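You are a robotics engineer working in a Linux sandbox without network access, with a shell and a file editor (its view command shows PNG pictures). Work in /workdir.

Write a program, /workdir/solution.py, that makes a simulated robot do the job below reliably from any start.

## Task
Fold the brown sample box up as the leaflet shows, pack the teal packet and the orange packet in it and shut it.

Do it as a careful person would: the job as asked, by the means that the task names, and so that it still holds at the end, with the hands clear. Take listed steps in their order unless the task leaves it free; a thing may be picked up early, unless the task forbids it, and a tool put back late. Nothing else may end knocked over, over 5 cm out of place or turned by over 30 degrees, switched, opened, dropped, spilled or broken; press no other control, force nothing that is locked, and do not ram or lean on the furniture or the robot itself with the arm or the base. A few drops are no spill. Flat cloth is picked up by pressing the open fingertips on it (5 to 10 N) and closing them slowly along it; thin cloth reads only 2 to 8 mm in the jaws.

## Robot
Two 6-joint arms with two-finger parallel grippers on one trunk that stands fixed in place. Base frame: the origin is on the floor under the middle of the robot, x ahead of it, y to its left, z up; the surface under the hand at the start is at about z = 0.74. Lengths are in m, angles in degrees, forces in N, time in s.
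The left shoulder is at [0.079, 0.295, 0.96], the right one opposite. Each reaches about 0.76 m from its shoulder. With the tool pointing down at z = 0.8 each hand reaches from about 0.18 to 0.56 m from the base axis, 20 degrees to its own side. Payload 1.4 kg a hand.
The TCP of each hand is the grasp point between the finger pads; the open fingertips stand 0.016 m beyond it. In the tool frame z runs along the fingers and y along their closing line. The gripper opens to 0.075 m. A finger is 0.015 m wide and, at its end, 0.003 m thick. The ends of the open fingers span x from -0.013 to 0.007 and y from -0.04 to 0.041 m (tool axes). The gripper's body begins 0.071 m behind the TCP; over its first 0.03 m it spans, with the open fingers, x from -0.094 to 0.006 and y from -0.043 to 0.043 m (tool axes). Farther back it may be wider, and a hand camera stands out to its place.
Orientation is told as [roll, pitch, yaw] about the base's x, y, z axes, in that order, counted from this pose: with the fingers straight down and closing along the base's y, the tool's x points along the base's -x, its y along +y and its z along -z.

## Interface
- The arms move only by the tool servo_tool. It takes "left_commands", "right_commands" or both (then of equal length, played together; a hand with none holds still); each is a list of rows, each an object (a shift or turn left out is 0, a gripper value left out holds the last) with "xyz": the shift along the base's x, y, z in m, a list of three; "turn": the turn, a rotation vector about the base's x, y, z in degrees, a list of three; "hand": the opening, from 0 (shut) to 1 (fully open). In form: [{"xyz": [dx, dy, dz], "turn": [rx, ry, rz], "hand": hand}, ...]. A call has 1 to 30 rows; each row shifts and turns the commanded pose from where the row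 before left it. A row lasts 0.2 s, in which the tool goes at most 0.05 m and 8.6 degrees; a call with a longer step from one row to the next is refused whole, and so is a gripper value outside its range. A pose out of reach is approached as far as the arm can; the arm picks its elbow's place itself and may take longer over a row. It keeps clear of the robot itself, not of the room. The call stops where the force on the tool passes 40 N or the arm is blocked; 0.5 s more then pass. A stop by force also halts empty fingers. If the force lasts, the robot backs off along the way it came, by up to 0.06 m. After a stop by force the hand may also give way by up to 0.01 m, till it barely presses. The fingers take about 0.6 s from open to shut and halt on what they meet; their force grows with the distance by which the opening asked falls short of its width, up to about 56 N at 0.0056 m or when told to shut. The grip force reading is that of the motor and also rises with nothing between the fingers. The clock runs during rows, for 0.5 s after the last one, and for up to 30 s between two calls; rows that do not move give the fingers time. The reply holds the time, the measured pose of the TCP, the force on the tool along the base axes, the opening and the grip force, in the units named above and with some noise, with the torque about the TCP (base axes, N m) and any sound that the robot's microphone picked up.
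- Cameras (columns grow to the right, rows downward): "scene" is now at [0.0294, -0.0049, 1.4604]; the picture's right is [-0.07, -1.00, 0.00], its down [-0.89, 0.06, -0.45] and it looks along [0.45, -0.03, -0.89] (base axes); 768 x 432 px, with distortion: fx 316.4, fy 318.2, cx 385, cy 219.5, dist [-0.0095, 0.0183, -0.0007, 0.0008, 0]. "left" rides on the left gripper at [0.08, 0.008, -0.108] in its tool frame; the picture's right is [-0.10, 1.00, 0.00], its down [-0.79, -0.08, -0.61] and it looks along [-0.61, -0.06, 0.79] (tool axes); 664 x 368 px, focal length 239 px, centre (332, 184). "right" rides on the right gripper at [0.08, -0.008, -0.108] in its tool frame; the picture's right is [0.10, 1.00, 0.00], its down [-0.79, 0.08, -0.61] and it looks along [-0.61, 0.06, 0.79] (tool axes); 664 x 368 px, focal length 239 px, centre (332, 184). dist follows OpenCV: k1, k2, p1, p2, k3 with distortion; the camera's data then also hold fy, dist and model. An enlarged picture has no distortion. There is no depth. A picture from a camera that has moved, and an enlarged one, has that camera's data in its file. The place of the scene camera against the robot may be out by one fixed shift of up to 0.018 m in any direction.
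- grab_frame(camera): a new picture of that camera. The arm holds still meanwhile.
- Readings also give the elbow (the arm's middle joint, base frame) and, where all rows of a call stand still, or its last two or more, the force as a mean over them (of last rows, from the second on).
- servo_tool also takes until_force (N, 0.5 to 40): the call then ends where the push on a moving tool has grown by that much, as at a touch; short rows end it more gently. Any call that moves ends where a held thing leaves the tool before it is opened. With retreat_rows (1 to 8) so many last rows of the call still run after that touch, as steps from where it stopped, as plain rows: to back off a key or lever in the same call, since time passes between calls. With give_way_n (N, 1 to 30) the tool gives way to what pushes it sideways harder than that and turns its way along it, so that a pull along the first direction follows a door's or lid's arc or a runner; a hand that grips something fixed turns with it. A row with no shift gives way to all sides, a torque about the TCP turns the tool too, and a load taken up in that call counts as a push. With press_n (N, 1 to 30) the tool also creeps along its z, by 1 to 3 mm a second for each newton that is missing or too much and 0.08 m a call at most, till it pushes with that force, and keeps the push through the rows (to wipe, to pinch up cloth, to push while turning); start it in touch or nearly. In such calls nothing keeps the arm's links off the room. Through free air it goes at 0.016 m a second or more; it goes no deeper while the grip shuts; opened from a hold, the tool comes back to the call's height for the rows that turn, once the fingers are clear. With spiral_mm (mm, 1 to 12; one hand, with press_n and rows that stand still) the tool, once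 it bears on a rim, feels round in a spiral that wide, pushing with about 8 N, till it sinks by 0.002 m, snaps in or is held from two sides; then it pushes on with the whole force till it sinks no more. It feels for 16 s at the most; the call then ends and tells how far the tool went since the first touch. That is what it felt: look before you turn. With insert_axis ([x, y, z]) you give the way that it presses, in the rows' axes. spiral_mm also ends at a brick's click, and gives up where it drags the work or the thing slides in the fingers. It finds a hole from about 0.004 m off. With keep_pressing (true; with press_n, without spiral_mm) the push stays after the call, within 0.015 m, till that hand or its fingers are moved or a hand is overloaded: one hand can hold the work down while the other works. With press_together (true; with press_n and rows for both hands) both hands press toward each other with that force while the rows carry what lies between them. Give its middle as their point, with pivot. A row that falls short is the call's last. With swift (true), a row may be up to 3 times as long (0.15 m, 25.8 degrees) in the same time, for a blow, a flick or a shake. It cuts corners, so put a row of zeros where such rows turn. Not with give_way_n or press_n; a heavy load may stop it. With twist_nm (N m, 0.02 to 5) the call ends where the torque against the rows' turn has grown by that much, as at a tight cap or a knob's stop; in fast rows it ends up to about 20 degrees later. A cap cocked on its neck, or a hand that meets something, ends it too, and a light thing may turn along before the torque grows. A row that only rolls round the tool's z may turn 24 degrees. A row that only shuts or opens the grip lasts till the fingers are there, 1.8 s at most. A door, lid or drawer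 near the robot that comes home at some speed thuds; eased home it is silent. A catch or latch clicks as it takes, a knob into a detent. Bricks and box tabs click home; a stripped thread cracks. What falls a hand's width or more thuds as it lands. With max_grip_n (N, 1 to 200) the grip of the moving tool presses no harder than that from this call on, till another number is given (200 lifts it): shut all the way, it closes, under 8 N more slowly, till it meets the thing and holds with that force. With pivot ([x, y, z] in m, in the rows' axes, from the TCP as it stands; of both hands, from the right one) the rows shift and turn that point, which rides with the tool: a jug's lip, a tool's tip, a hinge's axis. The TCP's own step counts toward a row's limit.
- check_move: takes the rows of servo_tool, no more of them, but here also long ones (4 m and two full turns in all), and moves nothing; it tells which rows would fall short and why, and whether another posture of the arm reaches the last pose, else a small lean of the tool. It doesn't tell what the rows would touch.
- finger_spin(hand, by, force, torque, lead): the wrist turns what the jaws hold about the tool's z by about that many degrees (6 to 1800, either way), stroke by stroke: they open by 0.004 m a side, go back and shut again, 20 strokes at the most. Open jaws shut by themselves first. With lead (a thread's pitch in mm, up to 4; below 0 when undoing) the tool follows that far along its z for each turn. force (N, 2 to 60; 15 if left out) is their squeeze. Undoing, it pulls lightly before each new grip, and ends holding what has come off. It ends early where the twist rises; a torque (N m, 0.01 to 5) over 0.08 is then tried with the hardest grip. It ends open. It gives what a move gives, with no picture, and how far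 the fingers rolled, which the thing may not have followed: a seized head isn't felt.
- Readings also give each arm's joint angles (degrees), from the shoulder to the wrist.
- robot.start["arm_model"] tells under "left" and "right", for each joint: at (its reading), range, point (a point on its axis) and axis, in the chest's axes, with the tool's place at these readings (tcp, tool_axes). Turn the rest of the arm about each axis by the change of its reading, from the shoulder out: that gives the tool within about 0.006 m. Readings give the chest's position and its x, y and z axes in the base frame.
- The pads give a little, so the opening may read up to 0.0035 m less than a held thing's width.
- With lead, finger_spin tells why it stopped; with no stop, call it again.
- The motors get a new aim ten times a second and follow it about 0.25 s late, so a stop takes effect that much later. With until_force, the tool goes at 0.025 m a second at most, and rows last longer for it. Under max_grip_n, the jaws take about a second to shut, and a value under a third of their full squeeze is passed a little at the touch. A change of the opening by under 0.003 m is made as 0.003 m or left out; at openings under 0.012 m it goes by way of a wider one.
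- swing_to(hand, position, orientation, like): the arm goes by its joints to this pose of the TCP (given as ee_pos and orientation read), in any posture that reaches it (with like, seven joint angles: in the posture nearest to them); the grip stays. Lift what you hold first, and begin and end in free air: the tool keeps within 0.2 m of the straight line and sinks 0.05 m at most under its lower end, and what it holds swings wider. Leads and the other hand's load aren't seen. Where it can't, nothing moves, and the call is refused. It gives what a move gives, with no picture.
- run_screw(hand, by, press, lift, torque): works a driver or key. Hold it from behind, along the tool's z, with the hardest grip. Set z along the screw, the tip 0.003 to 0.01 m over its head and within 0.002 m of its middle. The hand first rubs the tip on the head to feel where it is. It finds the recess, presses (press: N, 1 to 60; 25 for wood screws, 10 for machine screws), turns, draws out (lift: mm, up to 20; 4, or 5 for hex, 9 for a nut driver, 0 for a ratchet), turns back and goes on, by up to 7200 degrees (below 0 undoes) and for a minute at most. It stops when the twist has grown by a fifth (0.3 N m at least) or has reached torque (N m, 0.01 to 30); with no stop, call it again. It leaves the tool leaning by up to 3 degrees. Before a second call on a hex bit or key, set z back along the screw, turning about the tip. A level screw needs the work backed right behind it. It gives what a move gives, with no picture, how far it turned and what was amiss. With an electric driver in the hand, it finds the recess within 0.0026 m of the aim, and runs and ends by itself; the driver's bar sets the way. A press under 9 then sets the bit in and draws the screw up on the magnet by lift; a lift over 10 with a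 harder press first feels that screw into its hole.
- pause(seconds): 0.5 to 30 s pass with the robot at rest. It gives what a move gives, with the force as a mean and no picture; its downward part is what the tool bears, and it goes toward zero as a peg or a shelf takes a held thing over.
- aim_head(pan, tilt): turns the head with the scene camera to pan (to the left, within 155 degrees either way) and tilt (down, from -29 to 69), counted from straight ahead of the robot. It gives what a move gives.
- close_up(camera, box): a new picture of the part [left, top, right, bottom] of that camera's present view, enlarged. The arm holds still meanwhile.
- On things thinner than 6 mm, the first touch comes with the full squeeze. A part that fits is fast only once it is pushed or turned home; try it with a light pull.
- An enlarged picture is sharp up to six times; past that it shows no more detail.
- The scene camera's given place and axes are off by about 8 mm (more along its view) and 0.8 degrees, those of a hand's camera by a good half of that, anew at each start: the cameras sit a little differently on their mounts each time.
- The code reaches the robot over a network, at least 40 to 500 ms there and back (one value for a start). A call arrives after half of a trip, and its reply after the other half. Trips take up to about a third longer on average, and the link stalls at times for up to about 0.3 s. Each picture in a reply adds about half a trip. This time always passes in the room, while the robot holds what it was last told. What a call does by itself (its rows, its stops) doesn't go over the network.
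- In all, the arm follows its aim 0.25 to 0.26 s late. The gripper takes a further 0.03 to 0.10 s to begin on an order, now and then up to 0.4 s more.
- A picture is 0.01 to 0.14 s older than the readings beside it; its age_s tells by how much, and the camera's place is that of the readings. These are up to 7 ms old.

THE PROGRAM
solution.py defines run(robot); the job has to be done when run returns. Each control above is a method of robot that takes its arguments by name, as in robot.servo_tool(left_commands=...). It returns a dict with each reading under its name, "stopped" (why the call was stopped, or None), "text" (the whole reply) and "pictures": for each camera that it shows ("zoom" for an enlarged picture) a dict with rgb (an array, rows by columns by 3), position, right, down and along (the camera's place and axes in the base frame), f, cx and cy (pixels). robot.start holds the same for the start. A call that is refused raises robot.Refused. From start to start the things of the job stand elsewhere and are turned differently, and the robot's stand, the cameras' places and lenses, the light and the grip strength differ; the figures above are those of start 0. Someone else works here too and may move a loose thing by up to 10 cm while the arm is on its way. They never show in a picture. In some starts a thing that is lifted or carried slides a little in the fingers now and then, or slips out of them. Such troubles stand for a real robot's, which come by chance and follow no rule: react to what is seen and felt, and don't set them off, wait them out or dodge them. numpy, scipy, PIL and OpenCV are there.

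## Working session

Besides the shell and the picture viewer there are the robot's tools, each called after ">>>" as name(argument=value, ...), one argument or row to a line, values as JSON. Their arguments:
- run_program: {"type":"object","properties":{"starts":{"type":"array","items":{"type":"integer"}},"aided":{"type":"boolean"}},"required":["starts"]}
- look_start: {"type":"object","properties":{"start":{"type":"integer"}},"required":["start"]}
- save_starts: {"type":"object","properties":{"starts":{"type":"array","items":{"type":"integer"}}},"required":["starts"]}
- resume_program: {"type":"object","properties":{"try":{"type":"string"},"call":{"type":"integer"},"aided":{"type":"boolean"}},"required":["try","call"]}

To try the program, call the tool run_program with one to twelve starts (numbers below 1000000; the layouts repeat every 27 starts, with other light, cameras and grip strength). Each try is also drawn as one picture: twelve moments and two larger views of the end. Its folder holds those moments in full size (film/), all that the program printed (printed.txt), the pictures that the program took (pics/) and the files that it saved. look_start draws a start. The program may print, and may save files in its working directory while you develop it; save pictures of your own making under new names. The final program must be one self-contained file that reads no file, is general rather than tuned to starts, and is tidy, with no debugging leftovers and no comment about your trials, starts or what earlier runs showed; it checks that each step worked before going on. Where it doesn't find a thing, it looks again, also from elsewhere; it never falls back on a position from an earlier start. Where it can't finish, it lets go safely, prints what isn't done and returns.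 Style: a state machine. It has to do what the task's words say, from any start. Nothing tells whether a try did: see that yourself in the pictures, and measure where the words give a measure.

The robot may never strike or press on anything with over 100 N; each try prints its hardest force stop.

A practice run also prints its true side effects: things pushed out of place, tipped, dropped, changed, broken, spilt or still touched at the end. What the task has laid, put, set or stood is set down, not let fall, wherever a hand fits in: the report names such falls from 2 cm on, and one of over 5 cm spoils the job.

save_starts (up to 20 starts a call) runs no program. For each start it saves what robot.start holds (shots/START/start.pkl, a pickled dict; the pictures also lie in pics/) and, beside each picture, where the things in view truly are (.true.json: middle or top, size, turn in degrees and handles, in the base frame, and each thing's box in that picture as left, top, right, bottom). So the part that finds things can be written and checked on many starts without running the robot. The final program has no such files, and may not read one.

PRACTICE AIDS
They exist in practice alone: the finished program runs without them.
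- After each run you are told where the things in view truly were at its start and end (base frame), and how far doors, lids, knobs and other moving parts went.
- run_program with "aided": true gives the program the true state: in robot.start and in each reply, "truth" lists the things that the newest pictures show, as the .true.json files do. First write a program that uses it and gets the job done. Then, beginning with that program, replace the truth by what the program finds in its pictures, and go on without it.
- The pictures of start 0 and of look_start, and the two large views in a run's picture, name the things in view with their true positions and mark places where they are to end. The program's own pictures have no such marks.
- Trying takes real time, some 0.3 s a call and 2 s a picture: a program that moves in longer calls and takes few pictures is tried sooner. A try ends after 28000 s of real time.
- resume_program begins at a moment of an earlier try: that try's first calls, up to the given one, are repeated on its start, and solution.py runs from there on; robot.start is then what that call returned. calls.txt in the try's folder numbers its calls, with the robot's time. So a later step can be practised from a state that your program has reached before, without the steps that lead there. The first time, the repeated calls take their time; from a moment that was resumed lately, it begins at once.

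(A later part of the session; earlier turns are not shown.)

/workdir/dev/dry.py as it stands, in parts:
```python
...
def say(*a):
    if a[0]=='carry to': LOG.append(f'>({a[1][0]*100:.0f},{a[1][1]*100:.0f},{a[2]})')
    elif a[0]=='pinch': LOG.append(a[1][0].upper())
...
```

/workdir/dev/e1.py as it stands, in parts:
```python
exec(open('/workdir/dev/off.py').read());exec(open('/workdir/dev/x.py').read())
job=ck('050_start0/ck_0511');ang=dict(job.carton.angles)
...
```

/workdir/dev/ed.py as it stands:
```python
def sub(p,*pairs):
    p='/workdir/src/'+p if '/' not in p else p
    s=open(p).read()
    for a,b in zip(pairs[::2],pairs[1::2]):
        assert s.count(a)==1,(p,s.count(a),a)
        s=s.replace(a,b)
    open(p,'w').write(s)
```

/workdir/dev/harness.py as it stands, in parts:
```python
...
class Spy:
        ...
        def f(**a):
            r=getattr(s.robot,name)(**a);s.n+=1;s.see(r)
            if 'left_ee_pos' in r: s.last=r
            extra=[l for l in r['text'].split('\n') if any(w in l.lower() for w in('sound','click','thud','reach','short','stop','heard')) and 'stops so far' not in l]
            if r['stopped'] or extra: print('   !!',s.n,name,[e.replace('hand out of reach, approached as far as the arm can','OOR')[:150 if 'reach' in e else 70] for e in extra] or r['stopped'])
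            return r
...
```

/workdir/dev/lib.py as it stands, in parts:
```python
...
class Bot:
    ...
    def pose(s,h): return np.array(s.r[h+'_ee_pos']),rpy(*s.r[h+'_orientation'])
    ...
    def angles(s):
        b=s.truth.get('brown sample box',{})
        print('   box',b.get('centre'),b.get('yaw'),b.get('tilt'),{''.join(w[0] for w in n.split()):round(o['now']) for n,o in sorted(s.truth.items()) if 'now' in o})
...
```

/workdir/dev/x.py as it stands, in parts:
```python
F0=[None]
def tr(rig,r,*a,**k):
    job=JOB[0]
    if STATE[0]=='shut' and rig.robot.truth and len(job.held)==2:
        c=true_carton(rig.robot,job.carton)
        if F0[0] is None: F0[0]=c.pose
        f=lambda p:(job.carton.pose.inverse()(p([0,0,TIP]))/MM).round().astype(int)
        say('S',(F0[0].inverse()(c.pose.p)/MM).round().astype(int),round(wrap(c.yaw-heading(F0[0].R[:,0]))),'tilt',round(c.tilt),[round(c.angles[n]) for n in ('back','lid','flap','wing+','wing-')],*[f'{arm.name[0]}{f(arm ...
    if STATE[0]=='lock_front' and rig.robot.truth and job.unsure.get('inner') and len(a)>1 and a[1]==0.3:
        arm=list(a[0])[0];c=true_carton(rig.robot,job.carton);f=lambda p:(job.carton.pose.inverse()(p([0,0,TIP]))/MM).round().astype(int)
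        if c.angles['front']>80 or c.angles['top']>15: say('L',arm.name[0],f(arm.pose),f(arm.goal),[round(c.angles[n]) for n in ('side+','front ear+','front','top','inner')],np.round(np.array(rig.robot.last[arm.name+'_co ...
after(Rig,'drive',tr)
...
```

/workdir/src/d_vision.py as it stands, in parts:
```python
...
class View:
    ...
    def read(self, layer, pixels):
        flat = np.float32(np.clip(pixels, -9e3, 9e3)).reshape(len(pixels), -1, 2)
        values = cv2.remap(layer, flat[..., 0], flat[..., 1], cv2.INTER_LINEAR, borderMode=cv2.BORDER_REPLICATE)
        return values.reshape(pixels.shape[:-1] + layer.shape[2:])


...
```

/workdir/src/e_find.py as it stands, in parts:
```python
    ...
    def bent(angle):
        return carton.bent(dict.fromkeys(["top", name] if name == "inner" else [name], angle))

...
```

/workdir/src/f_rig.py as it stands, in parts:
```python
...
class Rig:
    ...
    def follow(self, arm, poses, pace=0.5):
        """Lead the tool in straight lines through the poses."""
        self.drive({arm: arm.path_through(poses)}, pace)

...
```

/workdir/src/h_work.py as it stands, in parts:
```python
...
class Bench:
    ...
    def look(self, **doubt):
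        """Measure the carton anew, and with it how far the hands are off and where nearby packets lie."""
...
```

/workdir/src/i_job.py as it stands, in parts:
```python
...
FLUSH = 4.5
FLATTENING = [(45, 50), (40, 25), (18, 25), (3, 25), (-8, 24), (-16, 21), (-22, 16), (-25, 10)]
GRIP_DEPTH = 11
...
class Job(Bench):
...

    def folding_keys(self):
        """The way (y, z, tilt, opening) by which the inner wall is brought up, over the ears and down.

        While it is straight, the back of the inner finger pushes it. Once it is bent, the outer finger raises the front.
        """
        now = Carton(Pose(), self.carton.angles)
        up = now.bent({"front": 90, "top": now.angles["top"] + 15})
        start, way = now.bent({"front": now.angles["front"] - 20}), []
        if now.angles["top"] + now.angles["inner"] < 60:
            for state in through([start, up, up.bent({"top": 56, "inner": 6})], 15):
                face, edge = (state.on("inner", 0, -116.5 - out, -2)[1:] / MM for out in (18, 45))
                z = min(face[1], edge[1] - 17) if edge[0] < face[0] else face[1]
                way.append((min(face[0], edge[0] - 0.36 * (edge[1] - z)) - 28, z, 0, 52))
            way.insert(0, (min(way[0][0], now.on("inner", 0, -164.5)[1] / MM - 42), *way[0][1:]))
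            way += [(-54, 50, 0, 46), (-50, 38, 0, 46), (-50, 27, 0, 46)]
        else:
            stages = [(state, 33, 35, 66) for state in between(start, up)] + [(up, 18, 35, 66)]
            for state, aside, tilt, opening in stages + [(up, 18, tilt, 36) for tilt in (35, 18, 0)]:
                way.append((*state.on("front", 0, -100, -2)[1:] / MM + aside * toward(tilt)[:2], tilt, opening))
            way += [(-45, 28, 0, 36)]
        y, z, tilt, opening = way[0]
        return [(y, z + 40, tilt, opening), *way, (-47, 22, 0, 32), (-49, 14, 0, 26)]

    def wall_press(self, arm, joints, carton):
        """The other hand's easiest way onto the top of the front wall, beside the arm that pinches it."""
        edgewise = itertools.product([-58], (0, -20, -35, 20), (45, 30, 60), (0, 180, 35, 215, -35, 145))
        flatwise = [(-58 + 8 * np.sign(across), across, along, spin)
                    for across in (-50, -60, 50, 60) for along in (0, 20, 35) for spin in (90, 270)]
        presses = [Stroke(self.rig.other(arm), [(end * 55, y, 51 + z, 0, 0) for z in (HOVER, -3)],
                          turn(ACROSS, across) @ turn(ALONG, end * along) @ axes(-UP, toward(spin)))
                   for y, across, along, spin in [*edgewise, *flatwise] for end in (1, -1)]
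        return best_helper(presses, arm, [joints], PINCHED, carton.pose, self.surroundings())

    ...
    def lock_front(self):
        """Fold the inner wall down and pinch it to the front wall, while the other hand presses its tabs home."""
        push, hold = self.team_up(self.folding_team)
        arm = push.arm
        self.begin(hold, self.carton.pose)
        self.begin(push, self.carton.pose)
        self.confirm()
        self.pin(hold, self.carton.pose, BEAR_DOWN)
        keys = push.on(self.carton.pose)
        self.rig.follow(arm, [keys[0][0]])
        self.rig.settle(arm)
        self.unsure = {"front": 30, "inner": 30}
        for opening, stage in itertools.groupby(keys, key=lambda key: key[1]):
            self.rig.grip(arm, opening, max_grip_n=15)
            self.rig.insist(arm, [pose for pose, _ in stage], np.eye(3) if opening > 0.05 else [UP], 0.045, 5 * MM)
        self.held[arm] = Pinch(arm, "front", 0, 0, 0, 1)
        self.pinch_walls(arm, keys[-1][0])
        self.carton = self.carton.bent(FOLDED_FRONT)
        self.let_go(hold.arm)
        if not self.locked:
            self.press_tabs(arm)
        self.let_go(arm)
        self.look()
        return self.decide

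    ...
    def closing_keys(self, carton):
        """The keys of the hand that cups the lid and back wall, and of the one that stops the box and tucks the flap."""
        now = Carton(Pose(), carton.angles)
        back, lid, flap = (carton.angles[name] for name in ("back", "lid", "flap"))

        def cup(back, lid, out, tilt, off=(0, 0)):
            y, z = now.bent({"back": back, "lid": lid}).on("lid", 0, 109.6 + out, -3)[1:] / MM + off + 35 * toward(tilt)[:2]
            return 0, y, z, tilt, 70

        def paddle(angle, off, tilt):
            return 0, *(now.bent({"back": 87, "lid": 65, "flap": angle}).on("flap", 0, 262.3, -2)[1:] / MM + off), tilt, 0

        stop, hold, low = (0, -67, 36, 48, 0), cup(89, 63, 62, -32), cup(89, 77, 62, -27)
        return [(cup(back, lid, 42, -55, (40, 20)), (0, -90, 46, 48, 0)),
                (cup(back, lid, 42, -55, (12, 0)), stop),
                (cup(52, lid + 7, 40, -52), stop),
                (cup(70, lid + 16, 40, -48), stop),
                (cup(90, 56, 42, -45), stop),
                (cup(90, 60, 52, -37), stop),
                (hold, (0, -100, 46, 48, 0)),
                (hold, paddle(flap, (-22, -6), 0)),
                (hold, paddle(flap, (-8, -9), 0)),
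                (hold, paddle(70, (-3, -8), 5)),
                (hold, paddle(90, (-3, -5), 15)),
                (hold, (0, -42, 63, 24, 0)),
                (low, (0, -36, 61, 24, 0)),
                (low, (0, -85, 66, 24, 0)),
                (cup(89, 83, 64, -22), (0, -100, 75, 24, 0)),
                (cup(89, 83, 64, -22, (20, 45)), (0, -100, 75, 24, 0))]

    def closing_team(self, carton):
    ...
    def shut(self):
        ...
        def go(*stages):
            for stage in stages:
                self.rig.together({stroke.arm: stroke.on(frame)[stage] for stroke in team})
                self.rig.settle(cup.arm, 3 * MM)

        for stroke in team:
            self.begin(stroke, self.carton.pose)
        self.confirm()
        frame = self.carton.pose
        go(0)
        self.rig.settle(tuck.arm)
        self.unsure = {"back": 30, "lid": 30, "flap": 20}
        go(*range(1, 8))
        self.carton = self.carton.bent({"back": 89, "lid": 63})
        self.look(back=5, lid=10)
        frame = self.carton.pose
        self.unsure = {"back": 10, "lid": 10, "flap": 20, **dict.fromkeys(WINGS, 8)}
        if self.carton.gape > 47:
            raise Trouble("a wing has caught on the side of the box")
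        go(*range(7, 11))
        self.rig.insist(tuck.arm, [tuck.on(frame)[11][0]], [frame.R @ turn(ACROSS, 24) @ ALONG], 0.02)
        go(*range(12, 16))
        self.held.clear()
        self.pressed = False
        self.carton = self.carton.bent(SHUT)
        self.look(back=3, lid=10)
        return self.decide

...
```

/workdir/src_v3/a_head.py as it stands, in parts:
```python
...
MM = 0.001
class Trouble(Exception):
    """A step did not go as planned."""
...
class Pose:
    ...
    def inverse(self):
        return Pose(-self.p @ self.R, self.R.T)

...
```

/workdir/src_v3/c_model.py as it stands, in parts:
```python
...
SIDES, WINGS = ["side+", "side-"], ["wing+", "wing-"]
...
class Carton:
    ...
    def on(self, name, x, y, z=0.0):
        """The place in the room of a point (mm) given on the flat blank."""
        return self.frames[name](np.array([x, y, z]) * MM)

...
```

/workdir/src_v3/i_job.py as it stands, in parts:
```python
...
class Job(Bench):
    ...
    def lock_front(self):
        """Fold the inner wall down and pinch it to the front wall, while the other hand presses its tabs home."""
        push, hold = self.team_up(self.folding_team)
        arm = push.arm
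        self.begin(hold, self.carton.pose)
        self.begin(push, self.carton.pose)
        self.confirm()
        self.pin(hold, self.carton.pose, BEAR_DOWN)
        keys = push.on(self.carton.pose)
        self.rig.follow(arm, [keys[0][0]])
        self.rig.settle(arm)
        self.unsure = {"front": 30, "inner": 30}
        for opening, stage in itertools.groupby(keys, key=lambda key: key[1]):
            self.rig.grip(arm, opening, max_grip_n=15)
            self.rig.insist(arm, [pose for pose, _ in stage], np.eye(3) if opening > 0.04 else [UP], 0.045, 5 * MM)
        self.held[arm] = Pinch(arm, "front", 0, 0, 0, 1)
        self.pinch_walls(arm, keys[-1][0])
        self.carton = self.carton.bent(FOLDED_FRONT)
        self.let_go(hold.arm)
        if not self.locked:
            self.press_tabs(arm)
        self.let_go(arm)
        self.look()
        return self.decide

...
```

```bash
cd /workdir; python3 - <<'E'
exec(open('/workdir/dev/ed.py').read())
old=open('/workdir/src_v3/i_job.py').read();new=open('/workdir/src/i_job.py').read()
cut=lambda s:s[s.index('    def folding_keys'):s.index('    def wall_press')]
sub('i_job.py',cut(new),cut(old),'opening > 0.05 else','opening > 0.04 else')
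sub('i_job.py','''        stop, hold, low = (0, -67, 36, 48, 0), cup(89, 63, 62, -32), cup(89, 77, 62, -27)
''','''        stop, hold = (0, -67, 36, 48, 0), cup(89, 63, 62, -32)
''','''                (low, (0, -36, 61, 24, 0)),
                (low, (0, -85, 66, 24, 0)),
                (cup(89, 83, 64, -22), (0, -100, 75, 24, 0)),
                (cup(89, 83, 64, -22, (20, 45)), (0, -100, 75, 24, 0))]
''','''                (cup(89, 72, 62, -29), (0, -36, 61, 24, 0)),
                (cup(89, 79, 63, -26), (0, -41, 60, 40, 0)),
                (cup(89, 84, 64, -22), (0, -95, 66, 40, 0)),
                (cup(89, 84, 64, -22, (20, 45)), (0, -100, 75, 40, 0))]
''','''        go(*range(1, 8))
        self.carton = self.carton.bent({"back": 89, "lid": 63})
        self.look(back=5, lid=10)
        frame = self.carton.pose
        self.unsure = {"back": 10, "lid": 10, "flap": 20, **dict.fromkeys(WINGS, 8)}
        if self.carton.gape > 47:
            raise Trouble("a wing has caught on the side of the box")
        go(*range(7, 11))
''','''        go(*range(1, 7))
        for _ in range(2):
            go(7)
            self.carton = self.carton.bent({"back": 88, "lid": 57})
            self.look(back=5, lid=10)
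            frame = self.carton.pose
            self.unsure = {"back": 10, "lid": 10, "flap": 20, **dict.fromkeys(WINGS, 8)}
        if self.carton.gape > 47:
            raise Trouble("a wing has caught on the side of the box")
        self.rig.follow(tuck.arm, [pose for pose, _ in tuck.on(frame)[7:11]], 0.25)
''')
E
sed -n '/=== .*second_side/,/=== .*square_side/p' runs/082_start15/log.txt | grep -v "^    " | cut -c1-170 | head -50;  sed -n '/=== .*square_wing/,/=== .*bend_flap/p' runs/082_start12/log.txt | grep -v "^    " | cut -c1-170 | head -40
```

```text
=== 107 t=218 real=227 second_side (441,-161) yaw -63.4 s+=51
 [107] carry to [ 0.42  -0.155] -80
 [107] pinch right side+ (23, 0, -15, 1)
 [112] look m=0.44/449 moved 0,0 err -7.3 3.1 0.8 s+=59/51 r[,3,,8,-1]
 [125] look m=0.42/450 moved 7,0 err -7.9 3.3 0.9 s+=58/51 r[,0,,3,-3]
 [125] pinch right side+ (23, 0, -15, 1)
 [130] look m=0.43/455 moved 0,0 err -7.9 3.2 0.9 s+=58/51 r[3,6,0]
 [141] look m=0.44/572 moved 8,7 err -7.3 4.3 0.9 s+=42/42 l[-2,,4,,0] r[,2,-3,,0]
TROUBLE [141] second_side: there is no way to pinch the side- ['grasp', 'feasible']
second_side: there is no way to pinch the side-
=== 141 t=263 real=279 recover (445,-157) yaw -79.1 tilt 18 s+=42 b=2 l=2
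 [155] look m=0.42/717 moved 0,0 err -7.7 3.9 0.6 l[1,3,0] r[1,0,0]
=== 155 t=295 real=305 second_side (443,-150) yaw -78.1 s+=43
=== 155 t=295 real=305 square_side (443,-150) yaw -78.1 s+=43
=== 176 t=397 real=430 second_side (442,-152) yaw -76.5 s+=85
 [176] pinch right side+ (23, 0, -30, 1)
 [182] look m=0.42/443 moved 0,0 err -7.7 4.2 0.7 r[,2,-1,,1]
 [193] look m=0.42/605 moved 5,5 err -8.3 4.4 0.9 s+=70/69 l[-1,,2,-1] r[0,3,0]
TROUBLE [193] second_side: there is no way to pinch the side- ['grasp', 'feasible']
second_side: there is no way to pinch the side-
=== 193 t=427 real=463 recover (451,-147) yaw -74.7 tilt 19 s+=69
 [206] look m=0.40/755 moved 0,0 err -7.8 4.2 0.8 l[0,3,0] r[1,0,1]
=== 206 t=458 real=490 second_side (448,-150) yaw -74.2 s+=70
 [206] pinch right side+ (23, 0, -45, 1)
 [210] look m=0.42/658 moved 0,0 err -7.8 4.3 0.8 l[0,0,0] r[,1,-1,,1]
 [219] look m=0.46/546 moved 7,3 err -9.0 4.1 0.8 s+=60/60 l[0,1,0] r[-1,,4,,0]
 [219] pinch left side- (23, 0, 20, 1)
 [223] look m=0.46/487 moved 0,0 err -8.7 4.3 0.8 l[-2,,0,,0] r[,1,-1,,1]
 [242] look m=0.44/649 moved 12,1 err -7.8 4.2 0.6 s-=50/50 l[-1,,4,-1] r[2,1,1]
 [245] look m=0.43/656 moved 0,0 err -7.6 3.8 0.6 s+=69/69 l[0,1,0] r[1,0,0]
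=== 245 t=533 real=588 square_side (451,-150) yaw -73.3 s+=69 s-=50
=== 610 t=1217 real=1516 square_wing (372,105) yaw -60.7 b=38 w+=56 w-=58
 [610] carry to [0.38  0.114] -105
 [610] pinch right side+ (23, 0, -15, 1)
 [615] look m=0.50/426 moved 1,0 err 1.3 2.6 0.9 l[,0,-3,,1] r[-1,-1,-1]
 [630] look m=0.48/301 moved 5,0 err 1.7 3.8 0.9 l[0,1,0] r[,2,-1,-1]
 [637] look m=0.55/321 moved 4,1 err 1.2 4.0 0.7 l[1,0,2] r[,0,-1,-1]
 [659] insist [ 0. -1.  1.] lead 6 (401,101) yaw -106.2 tilt 38 b=38 w+=46 w-=55
 [660] held 8 (401,101) yaw -106.2 tilt 38 b=38 w+=46 w-=55
 [666] look m=0.55/389 moved 1,0 err 0.8 3.9 0.7 w+=45/46 l[-2,-3,-3] r[-1,,5,-2]
 [673] look m=0.56/363 moved 2,0 err 1.0 4.0 0.7 l[-2,,3,,2] r[1,0,0]
 [698] insist [ 2. -0.  4.] lead 48 (401,103) yaw -105.7 tilt 38 b=38 w+=46 w-=172
 [699] held 8 (401,103) yaw -105.7 tilt 38 b=38 w+=46 w-=172
 [705] look m=0.54/418 moved 3,1 err 1.1 4.0 0.7 w-=105/103 l[,0,-3,,0] r[-1,,2,-2]
=== 705 t=1395 real=1750 lay_flat (397,103) yaw -106.7 tilt 38 b=38 w+=46 w-=103
 [705] pinch left side+ (23, 0, -45, 1)
 [710] look m=0.61/244 moved 0,0 err 1.1 3.8 0.9 l[-1,-1,,1]
 [722] look m=0.53/263 moved 3,1 err -0.3 4.3 0.7 l[,1,,1,-2]
=== 722 t=1424 real=1782 square_wing (388,103) yaw -107.4 b=38 w+=46 w-=103
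 [729] look m=0.55/338 moved 3,0 err 1.6 4.0 0.3 w-=105/101 l[-1,,0,,3] r[,1,-3,,0]
 [745] insist [ 2. -0. -5.] lead 7 (402,99) yaw -107.0 tilt 38 b=38 w+=46 w-=101
 [746] held 16 (402,99) yaw -107.1 tilt 38 b=38 w+=46 w-=101
 [752] look m=0.54/403 moved 1,0 err 1.4 4.0 0.4 w+=44/46 w-=105/101 l[,0,-1,-2] r[,0,,2,-2]
=== 752 t=1485 real=1864 lay_flat (401,99) yaw -106.8 tilt 38 b=38 w+=46 w-=101
 [752] pinch left side+ (23, 0, -45, 1)
 [757] look m=0.59/249 moved 0,0 err 1.8 4.0 0.8 w-=105/101 l[-1,-1,,0]
 [774] look m=0.53/249 moved 1,0 err -0.7 4.4 0.6 w-=105/101 l[,1,,1,-2]
=== 774 t=1517 real=1895 square_wing (392,101) yaw -106.9 b=38 w+=46 w-=101
 [781] look m=0.55/341 moved 3,0 err 1.2 4.1 0.6 w-=105/100 l[-1,,2,,3] r[,1,-2,,0]
 [800] insist [-1. -1. -2.] lead 26 (406,97) yaw -106.4 tilt 38 b=38 w+=170 w-=100
 [801] held 24 (406,97) yaw -106.4 tilt 38 b=38 w+=172 w-=100
 [807] look m=0.56/428 moved 0,0 err 1.1 4.1 0.7 w+=103/104 w-=105/100 l[,0,-2,-2] r[-1,,2,-2]
=== 807 t=1587 real=1991 lay_flat (406,97) yaw -106.4 tilt 38 b=38 w+=104 w-=100
 [807] pinch left side+ (23, 0, -45, 1)
 [812] look m=0.60/253 moved 0,1 err 1.3 4.0 1.2 w-=105/100 l[,0,-1,,1]
 [827] look m=0.57/264 moved 2,0 err -0.6 4.2 0.8 w-=105/100 l[,0,,1,-2]
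=== 827 t=1618 real=2022 bend_flap (396,102) yaw -106.3 b=38 w+=104 w-=100
```

```bash
cd /workdir; for s in 49 15; do echo == $s;  awk '/=== .*lock_front/{p=1} p{print} /TROUBLE.*lock_front/{if(p) exit}' runs/082_start$s/log.txt | grep " L \|insist\|===\|!!" | cut -c1-150 | head -24; done; echo 077; grep " L \|insist" runs/077_start22/log.txt | cut -c1-120 | head -34
```

```text
== 49
=== 360 t=804 real=968 lock_front (458,-95) yaw -150.2 s+=86 fe+=90 be+=91 s-=85 fe-=92 be-=94 f=44
 [407] L l [ -1 -83  44] [  1 -80  41] [85, 90, 90, 5, 5] [-1 12 -1] 0
 [408] L l [ -1 -94  47] [  1 -89  49] [85, 90, 84, 5, 5] [-1  9  0] 1
 [409] L l [ -1 -72  64] [  1 -70  60] [85, 90, 86, 5, 5] [ -1 -12  -3] 9
 [410] L l [ -1 -87  63] [  2 -81  66] [85, 90, 82, 5, 4] [ 0 11  0] 5
 [411] L l [  0 -84  74] [  3 -81  77] [85, 90, 81, 5, 4] [-1  1 -2] 5
 [412] L l [  0 -77  80] [  3 -77  73] [85, 90, 82, 4, 4] [  0 -15  -3] 6
 [413] L l [  0 -83  67] [  3 -78  62] [85, 90, 86, 4, 4] [  0 -13   0] 0
 [414] L l [  0 -75  71] [  3 -74  66] [85, 90, 87, 4, 4] [ 0 -9  0] 2
 [415] L l [  0 -73  69] [  3 -73  62] [85, 90, 89, 4, 4] [ 0 -8  1] 1
 [416] L l [  0 -72  62] [  3 -69  54] [85, 90, 90, 7, 6] [ 0 -9  1] 0
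 [416] insist [-0. -3.  0.] lead 9 (475,-107) yaw -135.0 s+=85 fe+=90 be+=91 s-=85 fe-=92 be-=93 f=90 t=7 i=6
 [418] L l [ -2 -65  61] [  0 -54  50] [85, 93, 91, 10, 7] [  0 -12   3] 0
 [419] L l [ -2 -66  56] [  0 -54  38] [85, 99, 91, 10, 8] [-1  8  9] 0
 [420] L l [ -2 -66  56] [  0 -54  30] [84, 104, 92, 10, 7] [ 0  6 11] 0
 [421] L l [ -2 -66  55] [  0 -54  23] [84, 106, 92, 10, 6] [ 0 -4 12] 0
 [422] L l [ -2 -69  39] [  0 -50   5] [84, 119, 92, 13, 10] [  2 -17  10] 0
 [423] L l [ -2 -72  26] [  0 -50  -7] [84, 137, 94, 16, 9] [ 1 -9 11] 0
 [423] insist [ -2. -21.  -1.] lead 34 (475,-107) yaw -135.0 s+=84 fe+=137 be+=91 s-=81 fe-=121 be-=93 f=94 t=16 i=9
 [425] L l [ -4 -59  34] [  0 -47  22] [80, 131, 95, 9, 4] [-2 12  3] 8
 [426] L l [ -3 -67  19] [  0 -47  10] [80, 133, 96, 14, 8] [-1  5  6] 0
 [426] insist [ -3. -19.  -3.] lead 12 (475,-107) yaw -134.9 s+=80 fe+=133 be+=91 s-=76 fe-=120 be-=93 f=96 t=14 i=8
 [428] L l [ -3 -65  19] [  0 -49  14] [80, 134, 97, 13, 8] [-1 15  1] 0
 [428] insist [ -3. -15.   5.] lead 0 (475,-107) yaw -134.9 s+=80 fe+=134 be+=91 s-=74 fe-=121 be-=93 f=97 t=13 i=8
== 15
=== 489 t=1156 real=1365 lock_front (433,-196) yaw -165.4 s+=85 fe+=89 be+=92 s-=85 fe-=87 be-=94 f=44
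 [530] L l [  24 -111   69] [  28 -110   65] [85, 89, 81, 4, 4] [ 9 -7  0] 0
 [531] L l [ 24 -90  69] [ 25 -86  69] [85, 90, 90, 7, 6] [ 7 -6  1] 0
 [532] L l [ 25 -83  70] [ 22 -75  72] [85, 90, 91, 10, 8] [ 10 -10   0] 1
 [533] L l [ 24 -83  68] [ 19 -64  69] [85, 93, 91, 12, 9] [ 7 -8  2] 0
 [534] L l [ 24 -81  69] [ 17 -54  67] [85, 103, 91, 14, 9] [ 12 -14   3] 0
 [535] L l [ 24 -79  69] [ 15 -47  65] [84, 109, 92, 14, 9] [  9 -12   5] 0
 [536] L l [ 24 -78  69] [ 14 -41  63] [84, 113, 92, 15, 9] [ 14 -15   7] 0
 [537] L l [ 22 -77  69] [ 13 -33  55] [84, 126, 93, 16, 9] [ 11 -13   7] 0
 [538] L l [ 19 -65  62] [ 13 -27  48] [65, 149, 108, 10, 2] [ 15 -16   8] 0
 [539] L l [ 19 -65  63] [ 17 -34  47] [63, 150, 110, 9, 2] [-4  2  5] 0
 [540] L l [ 19 -65  62] [ 22 -40  46] [61, 149, 110, 8, 2] [-4  2  5] 0
 [540] insist [-3.  5. -0.] lead 33 (430,-164) yaw 164.3 s+=61 fe+=149 be+=92 s-=85 fe-=149 be-=94 f=110 t=8 i=2
 [542] L l [ 19 -65  61] [ 22 -54  50] [59, 146, 110, 6, 2] [1 0 3] 0
 [543] L l [ 19 -63  58] [ 22 -54  38] [59, 149, 112, 6, 2] [ 2 -2  8] 0
 [544] L l [ 19 -61  56] [ 22 -54  29] [57, 154, 114, 6, 2] [ 2 -2 11] 0
 [545] L l [ 19 -58  54] [ 22 -54  21] [55, 157, 116, 7, 2] [ 4 -4 13] 0
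 [546] L l [ 18 -53  51] [ 22 -50   4] [50, 161, 121, 13, 2] [10 -8 18] 0
 [547] L l [ 17 -48  48] [ 22 -50  -7] [43, 160, 126, 15, 2] [ 8 -6 22] 0
 [548] L l [-16 -43  45] [ 22 -50 -18] [43, 152, 130, 22, 2] [ 6 -8 15] 0
 [548] insist [-36.   7.  16.] lead 45 (430,-165) yaw 163.9 s+=43 fe+=152 be+=92 s-=35 fe-=152 be-=94 f=130 t=22 i=2
 [550] L l [ -9 -40  51] [ 22 -47  22] [26, 141, 129, 10, 2] [ 2 -3  0] 0
 [551] L l [ -7 -38  46] [ 22 -47  10] [28, 145, 131, 10, 2] [ 5 -6  8] 0
 [552] L l [ -7 -36  45] [ 22 -47  -2] [26, 145, 132, 15, 2] [ 2 -2 12] 0
077
 [436] insist [0. 0. 4.] lead 15 (461,-62) yaw -135.4 s+=90 fe+=90 be+=89 s-=90 fe-=91 be-=86 f=88 t=97 i=26
 [440] insist [1. 3. 2.] lead 22 (461,-62) yaw -135.4 s+=90 fe+=90 be+=89 s-=90 fe-=90 be-=86 f=89 t=98 i=38
 [442] insist [1. 1. 5.] lead 0 (461,-62) yaw -135.4 s+=90 fe+=90 be+=89 s-=90 fe-=90 be-=86 f=90 t=98 i=56
```

```bash
cd /workdir; python3 - <<'E'
exec(open('/workdir/dev/ed.py').read())
sub('i_job.py','FLATTENING = [(45, 50), (40, 25), (18, 25), (3, 25),','FLATTENING = [(47, 50), (45, 15), (21, 17), (3, 25),')
sub('/workdir/dev/x.py',"""        if c.angles['front']>80 or c.angles['top']>15: say('L',arm.name[0],f(arm.pose),f(arm.goal),""","""        if F0[0] is None: F0[0]=c.pose
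        say('L',(F0[0].inverse()(c.pose.p)/MM)[:2].round().astype(int),arm.name[0],f(arm.pose),f(arm.goal),""")
E
python3 dev/build.py maxt=6 x=dev/x.py; cat dev/dry.py | head -30
```

```text
"""dry.py LAYOUTS: planning only, perfect robot"""
exec(open('/workdir/dev/off.py').read())
import signal,os
def drive(rig,paths,pace=1,openings=None):
    for arm,path in paths.items():
        arm.wanted=arm.joints=path[-1];arm.pose=arm.goal
        if openings and arm in openings and openings[arm]!=arm.opening: arm.opening=arm.width=openings[arm]
    rig.robot.n+=1
Rig.bear_down=lambda *a:None;Rig.drive=drive;Rig.settle=lambda *a:None;Rig.wait=lambda *a:None;Rig.insist=lambda s,arm,pose,*a,**k:s.follow(arm,pose)
def grip(rig,arm,o,**k):
    arm.opening=arm.width=o;h=JOB[0].held.get(arm);h=h if isinstance(h,Pinch) else None
    if o==0 and k: arm.width=.0085 if h and h.name=='front' else .048 if k['max_grip_n']<20 else .002;rig.clicks+=2*bool(h and h.name=='front')
Rig.grip=grip;Rig.squeeze=lambda s,arm,o,f:grip(s,arm,o,max_grip_n=f)
rng=np.random.default_rng(1)
def look(job,**k):
    c=job.carton
    if c.tilt<1 and not job.held: job.carton=Carton.lying(*(c.pose.p[:2]+rng.normal(0,.003,2)),c.yaw+rng.normal(0,1.2),c.angles)
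Job.look=look
def locate(s,c):
    if c not in s.packets: s.packed[c]=np.array([s.free_half(c)*.028,0,0])
Job.locate=locate
Rig.view=lambda *a:None
def find_packet(v,colour,*a): return JOB[0].packets.get(colour)
_slide=Job.slide
def slide(s,arms,frame,spots,shift,*a,**k):
    r=_slide(s,arms,frame,spots,shift,*a,**k)
    for c,p in s.packets.items():
        if p is frame: s.packets[c]=p+.8*shift;LOG.append('DRAG')
    return r
Job.slide=slide
```

>>> run_program(
  starts=[31,13,15,49,66,6,8,26,29,30,32,34],
  aided=true,
)

```text
start 31: the program ran to its end; ended at 2057 s after 1207 calls; force stops 0; side effects: none; picture: runs/083_start31/film.png
truly, at the start (base frame, m): brown sample box middle [0.395, -0.08, 0.741], turned 65.0 degrees; teal packet middle [0.339, 0.148, 0.749], turned -72.0 degrees; brown sample box inside top [0.393, -0.079, 0.743], turned 65.0 degrees; orange packet middle [0.447, 0.124, 0.749], turned -124.0 degrees; brown sample box left side middle [0.354, -0.167, 0.741], turned to -0.0 degrees (shut 90.0, open 0.0); brown sample box left front ear middle [0.433, -0.204, 0.741], turned to -0.0 degrees (shut 90.0, open 0.0); brown sample box left back ear middle [0.277, -0.13, 0.741], turned to 0.0 degrees (shut 90.0, open 0.0); brown sample box front wall middle [0.472, -0.116, 0.741], turned to -0.0 degrees (shut 90.0, open 0.0); brown sample box back wall middle [0.317, -0.044, 0.741], turned to -0.0 degrees (shut 90.0, open 0.0); brown sample box wall top middle [0.497, -0.128, 0.741], turned to -0.0 degrees (shut 90.0, open 0.0); brown sample box inner wall middle [0.522, -0.139, 0.741], turned to -0.0 degrees (shut 90.0, open 0.0); brown sample box left lid wing middle [0.206, -0.085, 0.741], turned to 0.0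 degrees (shut 90.0, open 0.0); brown sample box right side middle [0.435, 0.007, 0.741], turned to -0.0 degrees (shut 90.0, open 0.0); brown sample box lid middle [0.244, -0.01, 0.741], turned to -0.0 degrees (shut 90.0, open 0.0); brown sample box right lid wing middle [0.277, 0.068, 0.741], turned to 0.0 degrees (shut 90.0, open 0.0); brown sample box right front ear middle [0.514, -0.03, 0.741], turned to -0.0 degrees (shut 90.0, open 0.0)
truly, at the end (base frame, m): brown sample box middle [0.429, 0.087, 0.741], turned 175.0 degrees; blue shorts middle [0.494, 0.53, 0.773], its own corners (two of the hem, then the upper outer ends) [[0.448, 0.541, 0.741], [0.457, 0.412, 0.741], [0.562, 0.412, 0.746], [0.587, 0.561, 0.742]], the middle of its top edge [0.514, 0.455, 0.741], 18% lying open; spool of white cord middle [0.45, 0.26, 0.763], turned 180.0 degrees; brown sample box wall top middle [0.434, 0.145, 0.79], turned to 81.6 degrees (shut 90.0, open 0.0)
truly, parts that move: brown sample box left side turns from 90 (shut) to 0 (open) degrees: -0 at the start, -0 to 144 on the way, 90.5 at the end; brown sample box left front ear turns from 90 (shut) to 0 (open) degrees: -0 at the start, -16.9 to 153.5 on the way, 89.6 at the end; brown sample box left back ear turns from 90 (shut) to 0 (open) degrees: 0 at the start, -17.2 to 154.7 on the way, 89.4 at the end; brown sample box front wall turns from 90 (shut) to 0 (open) degrees: -0 at the start, -0 to 90.8 on the way, 89.5 at the end; brown sample box back wall turns from 90 (shut) to 0 (open) degrees: -0 at the start, -0.8 to 90.5 on the way, 87.4 at the end; brown sample box wall top turns from 90 (shut) to 0 (open) degrees: -0 at the start, -0 to 98.2 on the way, 81.6 at the end; brown sample box inner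 wall turns from 90 (shut) to 0 (open) degrees: -0 at the start, -0 to 109.4 on the way, 97.4 at the end; brown sample box left lid wing turns from 90 (shut) to 0 (open) degrees: 0 at the start, 0 to 169.9 on the way, 100 at the end
TRUE [89.5, 81.6, 97.4, 87.4, 92.1, 87.5] [[37.0, -2.0, 11.0], [-20.0, -1.0, 11.0]]
END 1207 real=3066 survey calibrate first_sidex2 turn_round square_side turn_round first_side square_side turn_earx4 raise_front lock_front raise_back raise_wingx2 square_wing lay_flat bend_flap bend_lid pack draw_near packx2 shutx3 press_homex6 finish | ('(432,72) yaw 172.0 b=88 l=90 fl=90 w+=101 w-=101', 'gape', np.float64(1.8))

start 13: the program ran to its end; ended at 2008 s after 953 calls; force stops 0; side effects: none; picture: runs/083_start13/film.png
truly, at the start (base frame, m): brown sample box middle [0.469, -0.024, 0.741], turned -106.0 degrees; teal packet middle [0.388, 0.238, 0.749], turned 107.0 degrees; brown sample box inside top [0.471, -0.025, 0.743], turned -106.0 degrees; orange packet middle [0.502, 0.136, 0.749], turned 89.0 degrees; brown sample box right front ear middle [0.359, -0.093, 0.741], turned to -0.0 degrees (shut 90.0, open 0.0); brown sample box wall top middle [0.36, 0.006, 0.741], turned to -0.0 degrees (shut 90.0, open 0.0); brown sample box inner wall middle [0.334, 0.013, 0.741], turned to 0.0 degrees (shut 90.0, open 0.0); brown sample box front wall middle [0.386, -0.001, 0.741], turned to -0.0 degrees (shut 90.0, open 0.0); brown sample box right side middle [0.443, -0.117, 0.741], turned to -0.0 degrees (shut 90.0, open 0.0); brown sample box left front ear middle [0.411, 0.091, 0.741], turned to -0.0 degrees (shut 90.0, open 0.0); brown sample box right back ear middle [0.525, -0.139, 0.741], turned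 to 0.0 degrees (shut 90.0, open 0.0); brown sample box left side middle [0.495, 0.068, 0.741], turned to -0.0 degrees (shut 90.0, open 0.0); brown sample box back wall middle [0.552, -0.048, 0.741], turned to -0.0 degrees (shut 90.0, open 0.0); blue shorts middle [0.494, 0.58, 0.773], its own corners (two of the hem, then the upper outer ends) [[0.449, 0.591, 0.741], [0.457, 0.462, 0.741], [0.562, 0.462, 0.746], [0.587, 0.611, 0.742]], the middle of its top edge [0.514, 0.505, 0.741], 18% lying open; brown sample box left back ear middle [0.577, 0.045, 0.741], turned to 0.0 degrees (shut 90.0, open 0.0); spool of white cord middle [0.45, 0.31, 0.763], turned 180.0 degrees
truly, at the end (base frame, m): brown sample box middle [0.412, 0.024, 0.741], turned -178.0 degrees; blue shorts middle [0.494, 0.58, 0.773], its own corners (two of the hem, then the upper outer ends) [[0.449, 0.591, 0.741], [0.457, 0.462, 0.741], [0.562, 0.462, 0.746], [0.587, 0.611, 0.742]], the middle of its top edge [0.514, 0.505, 0.741], 18% lying open; spool of white cord middle [0.45, 0.31, 0.763], turned 180.0 degrees
truly, parts that move: brown sample box right front ear turns from 90 (shut) to 0 (open) degrees: -0 at the start, -7 to 150.4 on the way, 89.6 at the end; brown sample box wall top turns from 90 (shut) to 0 (open) degrees: -0 at the start, -0 to 79.3 on the way, 79.2 at the end; brown sample box inner wall turns from 90 (shut) to 0 (open) degrees: 0 at the start, 0 to 114.9 on the way, 99.8 at the end; brown sample box front wall turns from 90 (shut) to 0 (open) degrees: -0 at the start, -0 to 91.7 on the way, 89.5 at the end; brown sample box right side turns from 90 (shut) to 0 (open) degrees: -0 at the start, -0 to 139.8 on the way, 89.6 at the end; brown sample box left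 front ear turns from 90 (shut) to 0 (open) degrees: -0 at the start, -13.3 to 155.6 on the way, 89.6 at the end; brown sample box right back ear turns from 90 (shut) to 0 (open) degrees: 0 at the start, -7.2 to 150.6 on the way, 89.4 at the end; brown sample box left side turns from 90 (shut) to 0 (open) degrees: -0 at the start, -0 to 142.8 on the way, 89.8 at the end
TRUE [89.5, 79.2, 99.8, 87.4, 91.8, 87.8] [[37.0, 2.0, 10.0], [-23.0, 6.0, 10.0]]
END 953 real=2755 survey calibrate first_sidex3 second_side square_sidex2 turn_earx4 raise_front lock_front raise_back raise_wingx2 square_wing lay_flat bend_flap bend_lid packx2 shut press_home finish | ('(416,20) yaw -178.3 b=89 l=89 fl=90 w+=105 w-=104', 'gape', np.float64(1.6))

start 15: the program ran to its end; ended at 2247 s after 1036 calls; force stops 2, the hardest at 40 N; side effects: none; picture: runs/083_start15/film.png
truly, at the start (base frame, m): brown sample box middle [0.48, -0.11, 0.741], turned -68.0 degrees; teal packet middle [0.402, 0.049, 0.749], turned 95.0 degrees; brown sample box inside top [0.481, -0.11, 0.743], turned -68.0 degrees; orange packet middle [0.305, 0.154, 0.749], turned -67.0 degrees; spool of white cord middle [0.45, 0.21, 0.763], turned 180.0 degrees; brown sample box inner wall middle [0.35, -0.164, 0.741], turned to 0.0 degrees (shut 90.0, open 0.0); brown sample box wall top middle [0.375, -0.154, 0.741], turned to -0.0 degrees (shut 90.0, open 0.0); brown sample box front wall middle [0.4, -0.143, 0.741], turned to -0.0 degrees (shut 90.0, open 0.0); brown sample box right front ear middle [0.435, -0.232, 0.741], turned to -0.0 degrees (shut 90.0, open 0.0); brown sample box left front ear middle [0.362, -0.055, 0.741], turned to -0.0 degrees (shut 90.0, open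 0.0); brown sample box right side middle [0.516, -0.199, 0.741], turned to -0.0 degrees (shut 90.0, open 0.0); brown sample box left side middle [0.443, -0.022, 0.741], turned to -0.0 degrees (shut 90.0, open 0.0); brown sample box back wall middle [0.559, -0.078, 0.741], turned to -0.0 degrees (shut 90.0, open 0.0); brown sample box left back ear middle [0.522, 0.01, 0.741], turned to 0.0 degrees (shut 90.0, open 0.0); brown sample box right back ear middle [0.595, -0.166, 0.741], turned to 0.0 degrees (shut 90.0, open 0.0); brown sample box left lid wing middle [0.604, 0.032, 0.741], turned to 0.0 degrees (shut 90.0, open 0.0)
truly, at the end (base frame, m): brown sample box middle [0.379, -0.097, 0.741], turned -167.0 degrees; blue shorts middle [0.494, 0.48, 0.773], its own corners (two of the hem, then the upper outer ends) [[0.448, 0.491, 0.741], [0.457, 0.362, 0.741], [0.562, 0.362, 0.746], [0.587, 0.511, 0.742]], the middle of its top edge [0.514, 0.405, 0.741], 18% lying open; spool of white cord middle [0.45, 0.21, 0.763], turned 180.0 degrees; brown sample box back wall middle [0.393, -0.159, 0.766], turned to 87.4 degrees (shut 90.0, open 0.0); brown sample box right lid wing middle [0.318, -0.116, 0.772], turned to 98.8 degrees (shut 90.0, open 0.0); brown sample box right side middle [0.31, -0.113, 0.766], turned to 91.5 degrees (shut 90.0, open 0.0)
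truly, parts that move: brown sample box inner wall turns from 90 (shut) to 0 (open) degrees: 0 at the start, 0 to 109.4 on the way, 96.5 at the end; brown sample box wall top turns from 90 (shut) to 0 (open) degrees: -0 at the start, -0 to 97.1 on the way, 82.6 at the end; brown sample box front wall turns from 90 (shut) to 0 (open) degrees: -0 at the start, -0.1 to 90.9 on the way, 89.4 at the end; brown sample box right front ear turns from 90 (shut) to 0 (open) degrees: -0 at the start, -14.6 to 149.4 on the way, 89.6 at the end; brown sample box left front ear turns from 90 (shut) to 0 (open) degrees: -0 at the start, -13 to 157.2 on the way, 89.6 at the end; brown sample box right side turns from 90 (shut) to 0 (open) degrees: -0 at the start, -0 to 143.4 on the way, 91.5 at the end; brown sample box left side turns from 90 (shut) to 0 (open) degrees: -0 at the start, -0 to 142.7 on the way, 89.2 at the end; brown sample box back wall turns from 90 (shut) to 0 (open) degrees: -0 at the start, -0.7 to 90.6 on the way, 87.4 at the end
TROUBLE [144] second_side: there is no way to pinch the side- ['grasp', 'feasible']
TROUBLE [773] bend_flap: a move was cut short (stopped in row 1 (left hand): the force on the tool passed its limit at 40 N (the readings are from after the stop); the command ['bend_on_lid', 'prepare', 'grasp', 'take', 'take', 'settle', 'settle', 'play', 'after_stop']
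TROUBLE [776] recover: a move was cut short (stopped in row 6 (left hand): the force on the tool passed its limit at 40 N (the readings are from after the stop); the command ['free_hands', 'park', 'travel', 'new', 'drive', 'play', 'after_stop']
TRUE [89.4, 82.6, 96.5, 87.4, 92.2, 87.4] [[22.0, 11.0, 10.0], [-37.0, 14.0, 10.0]]
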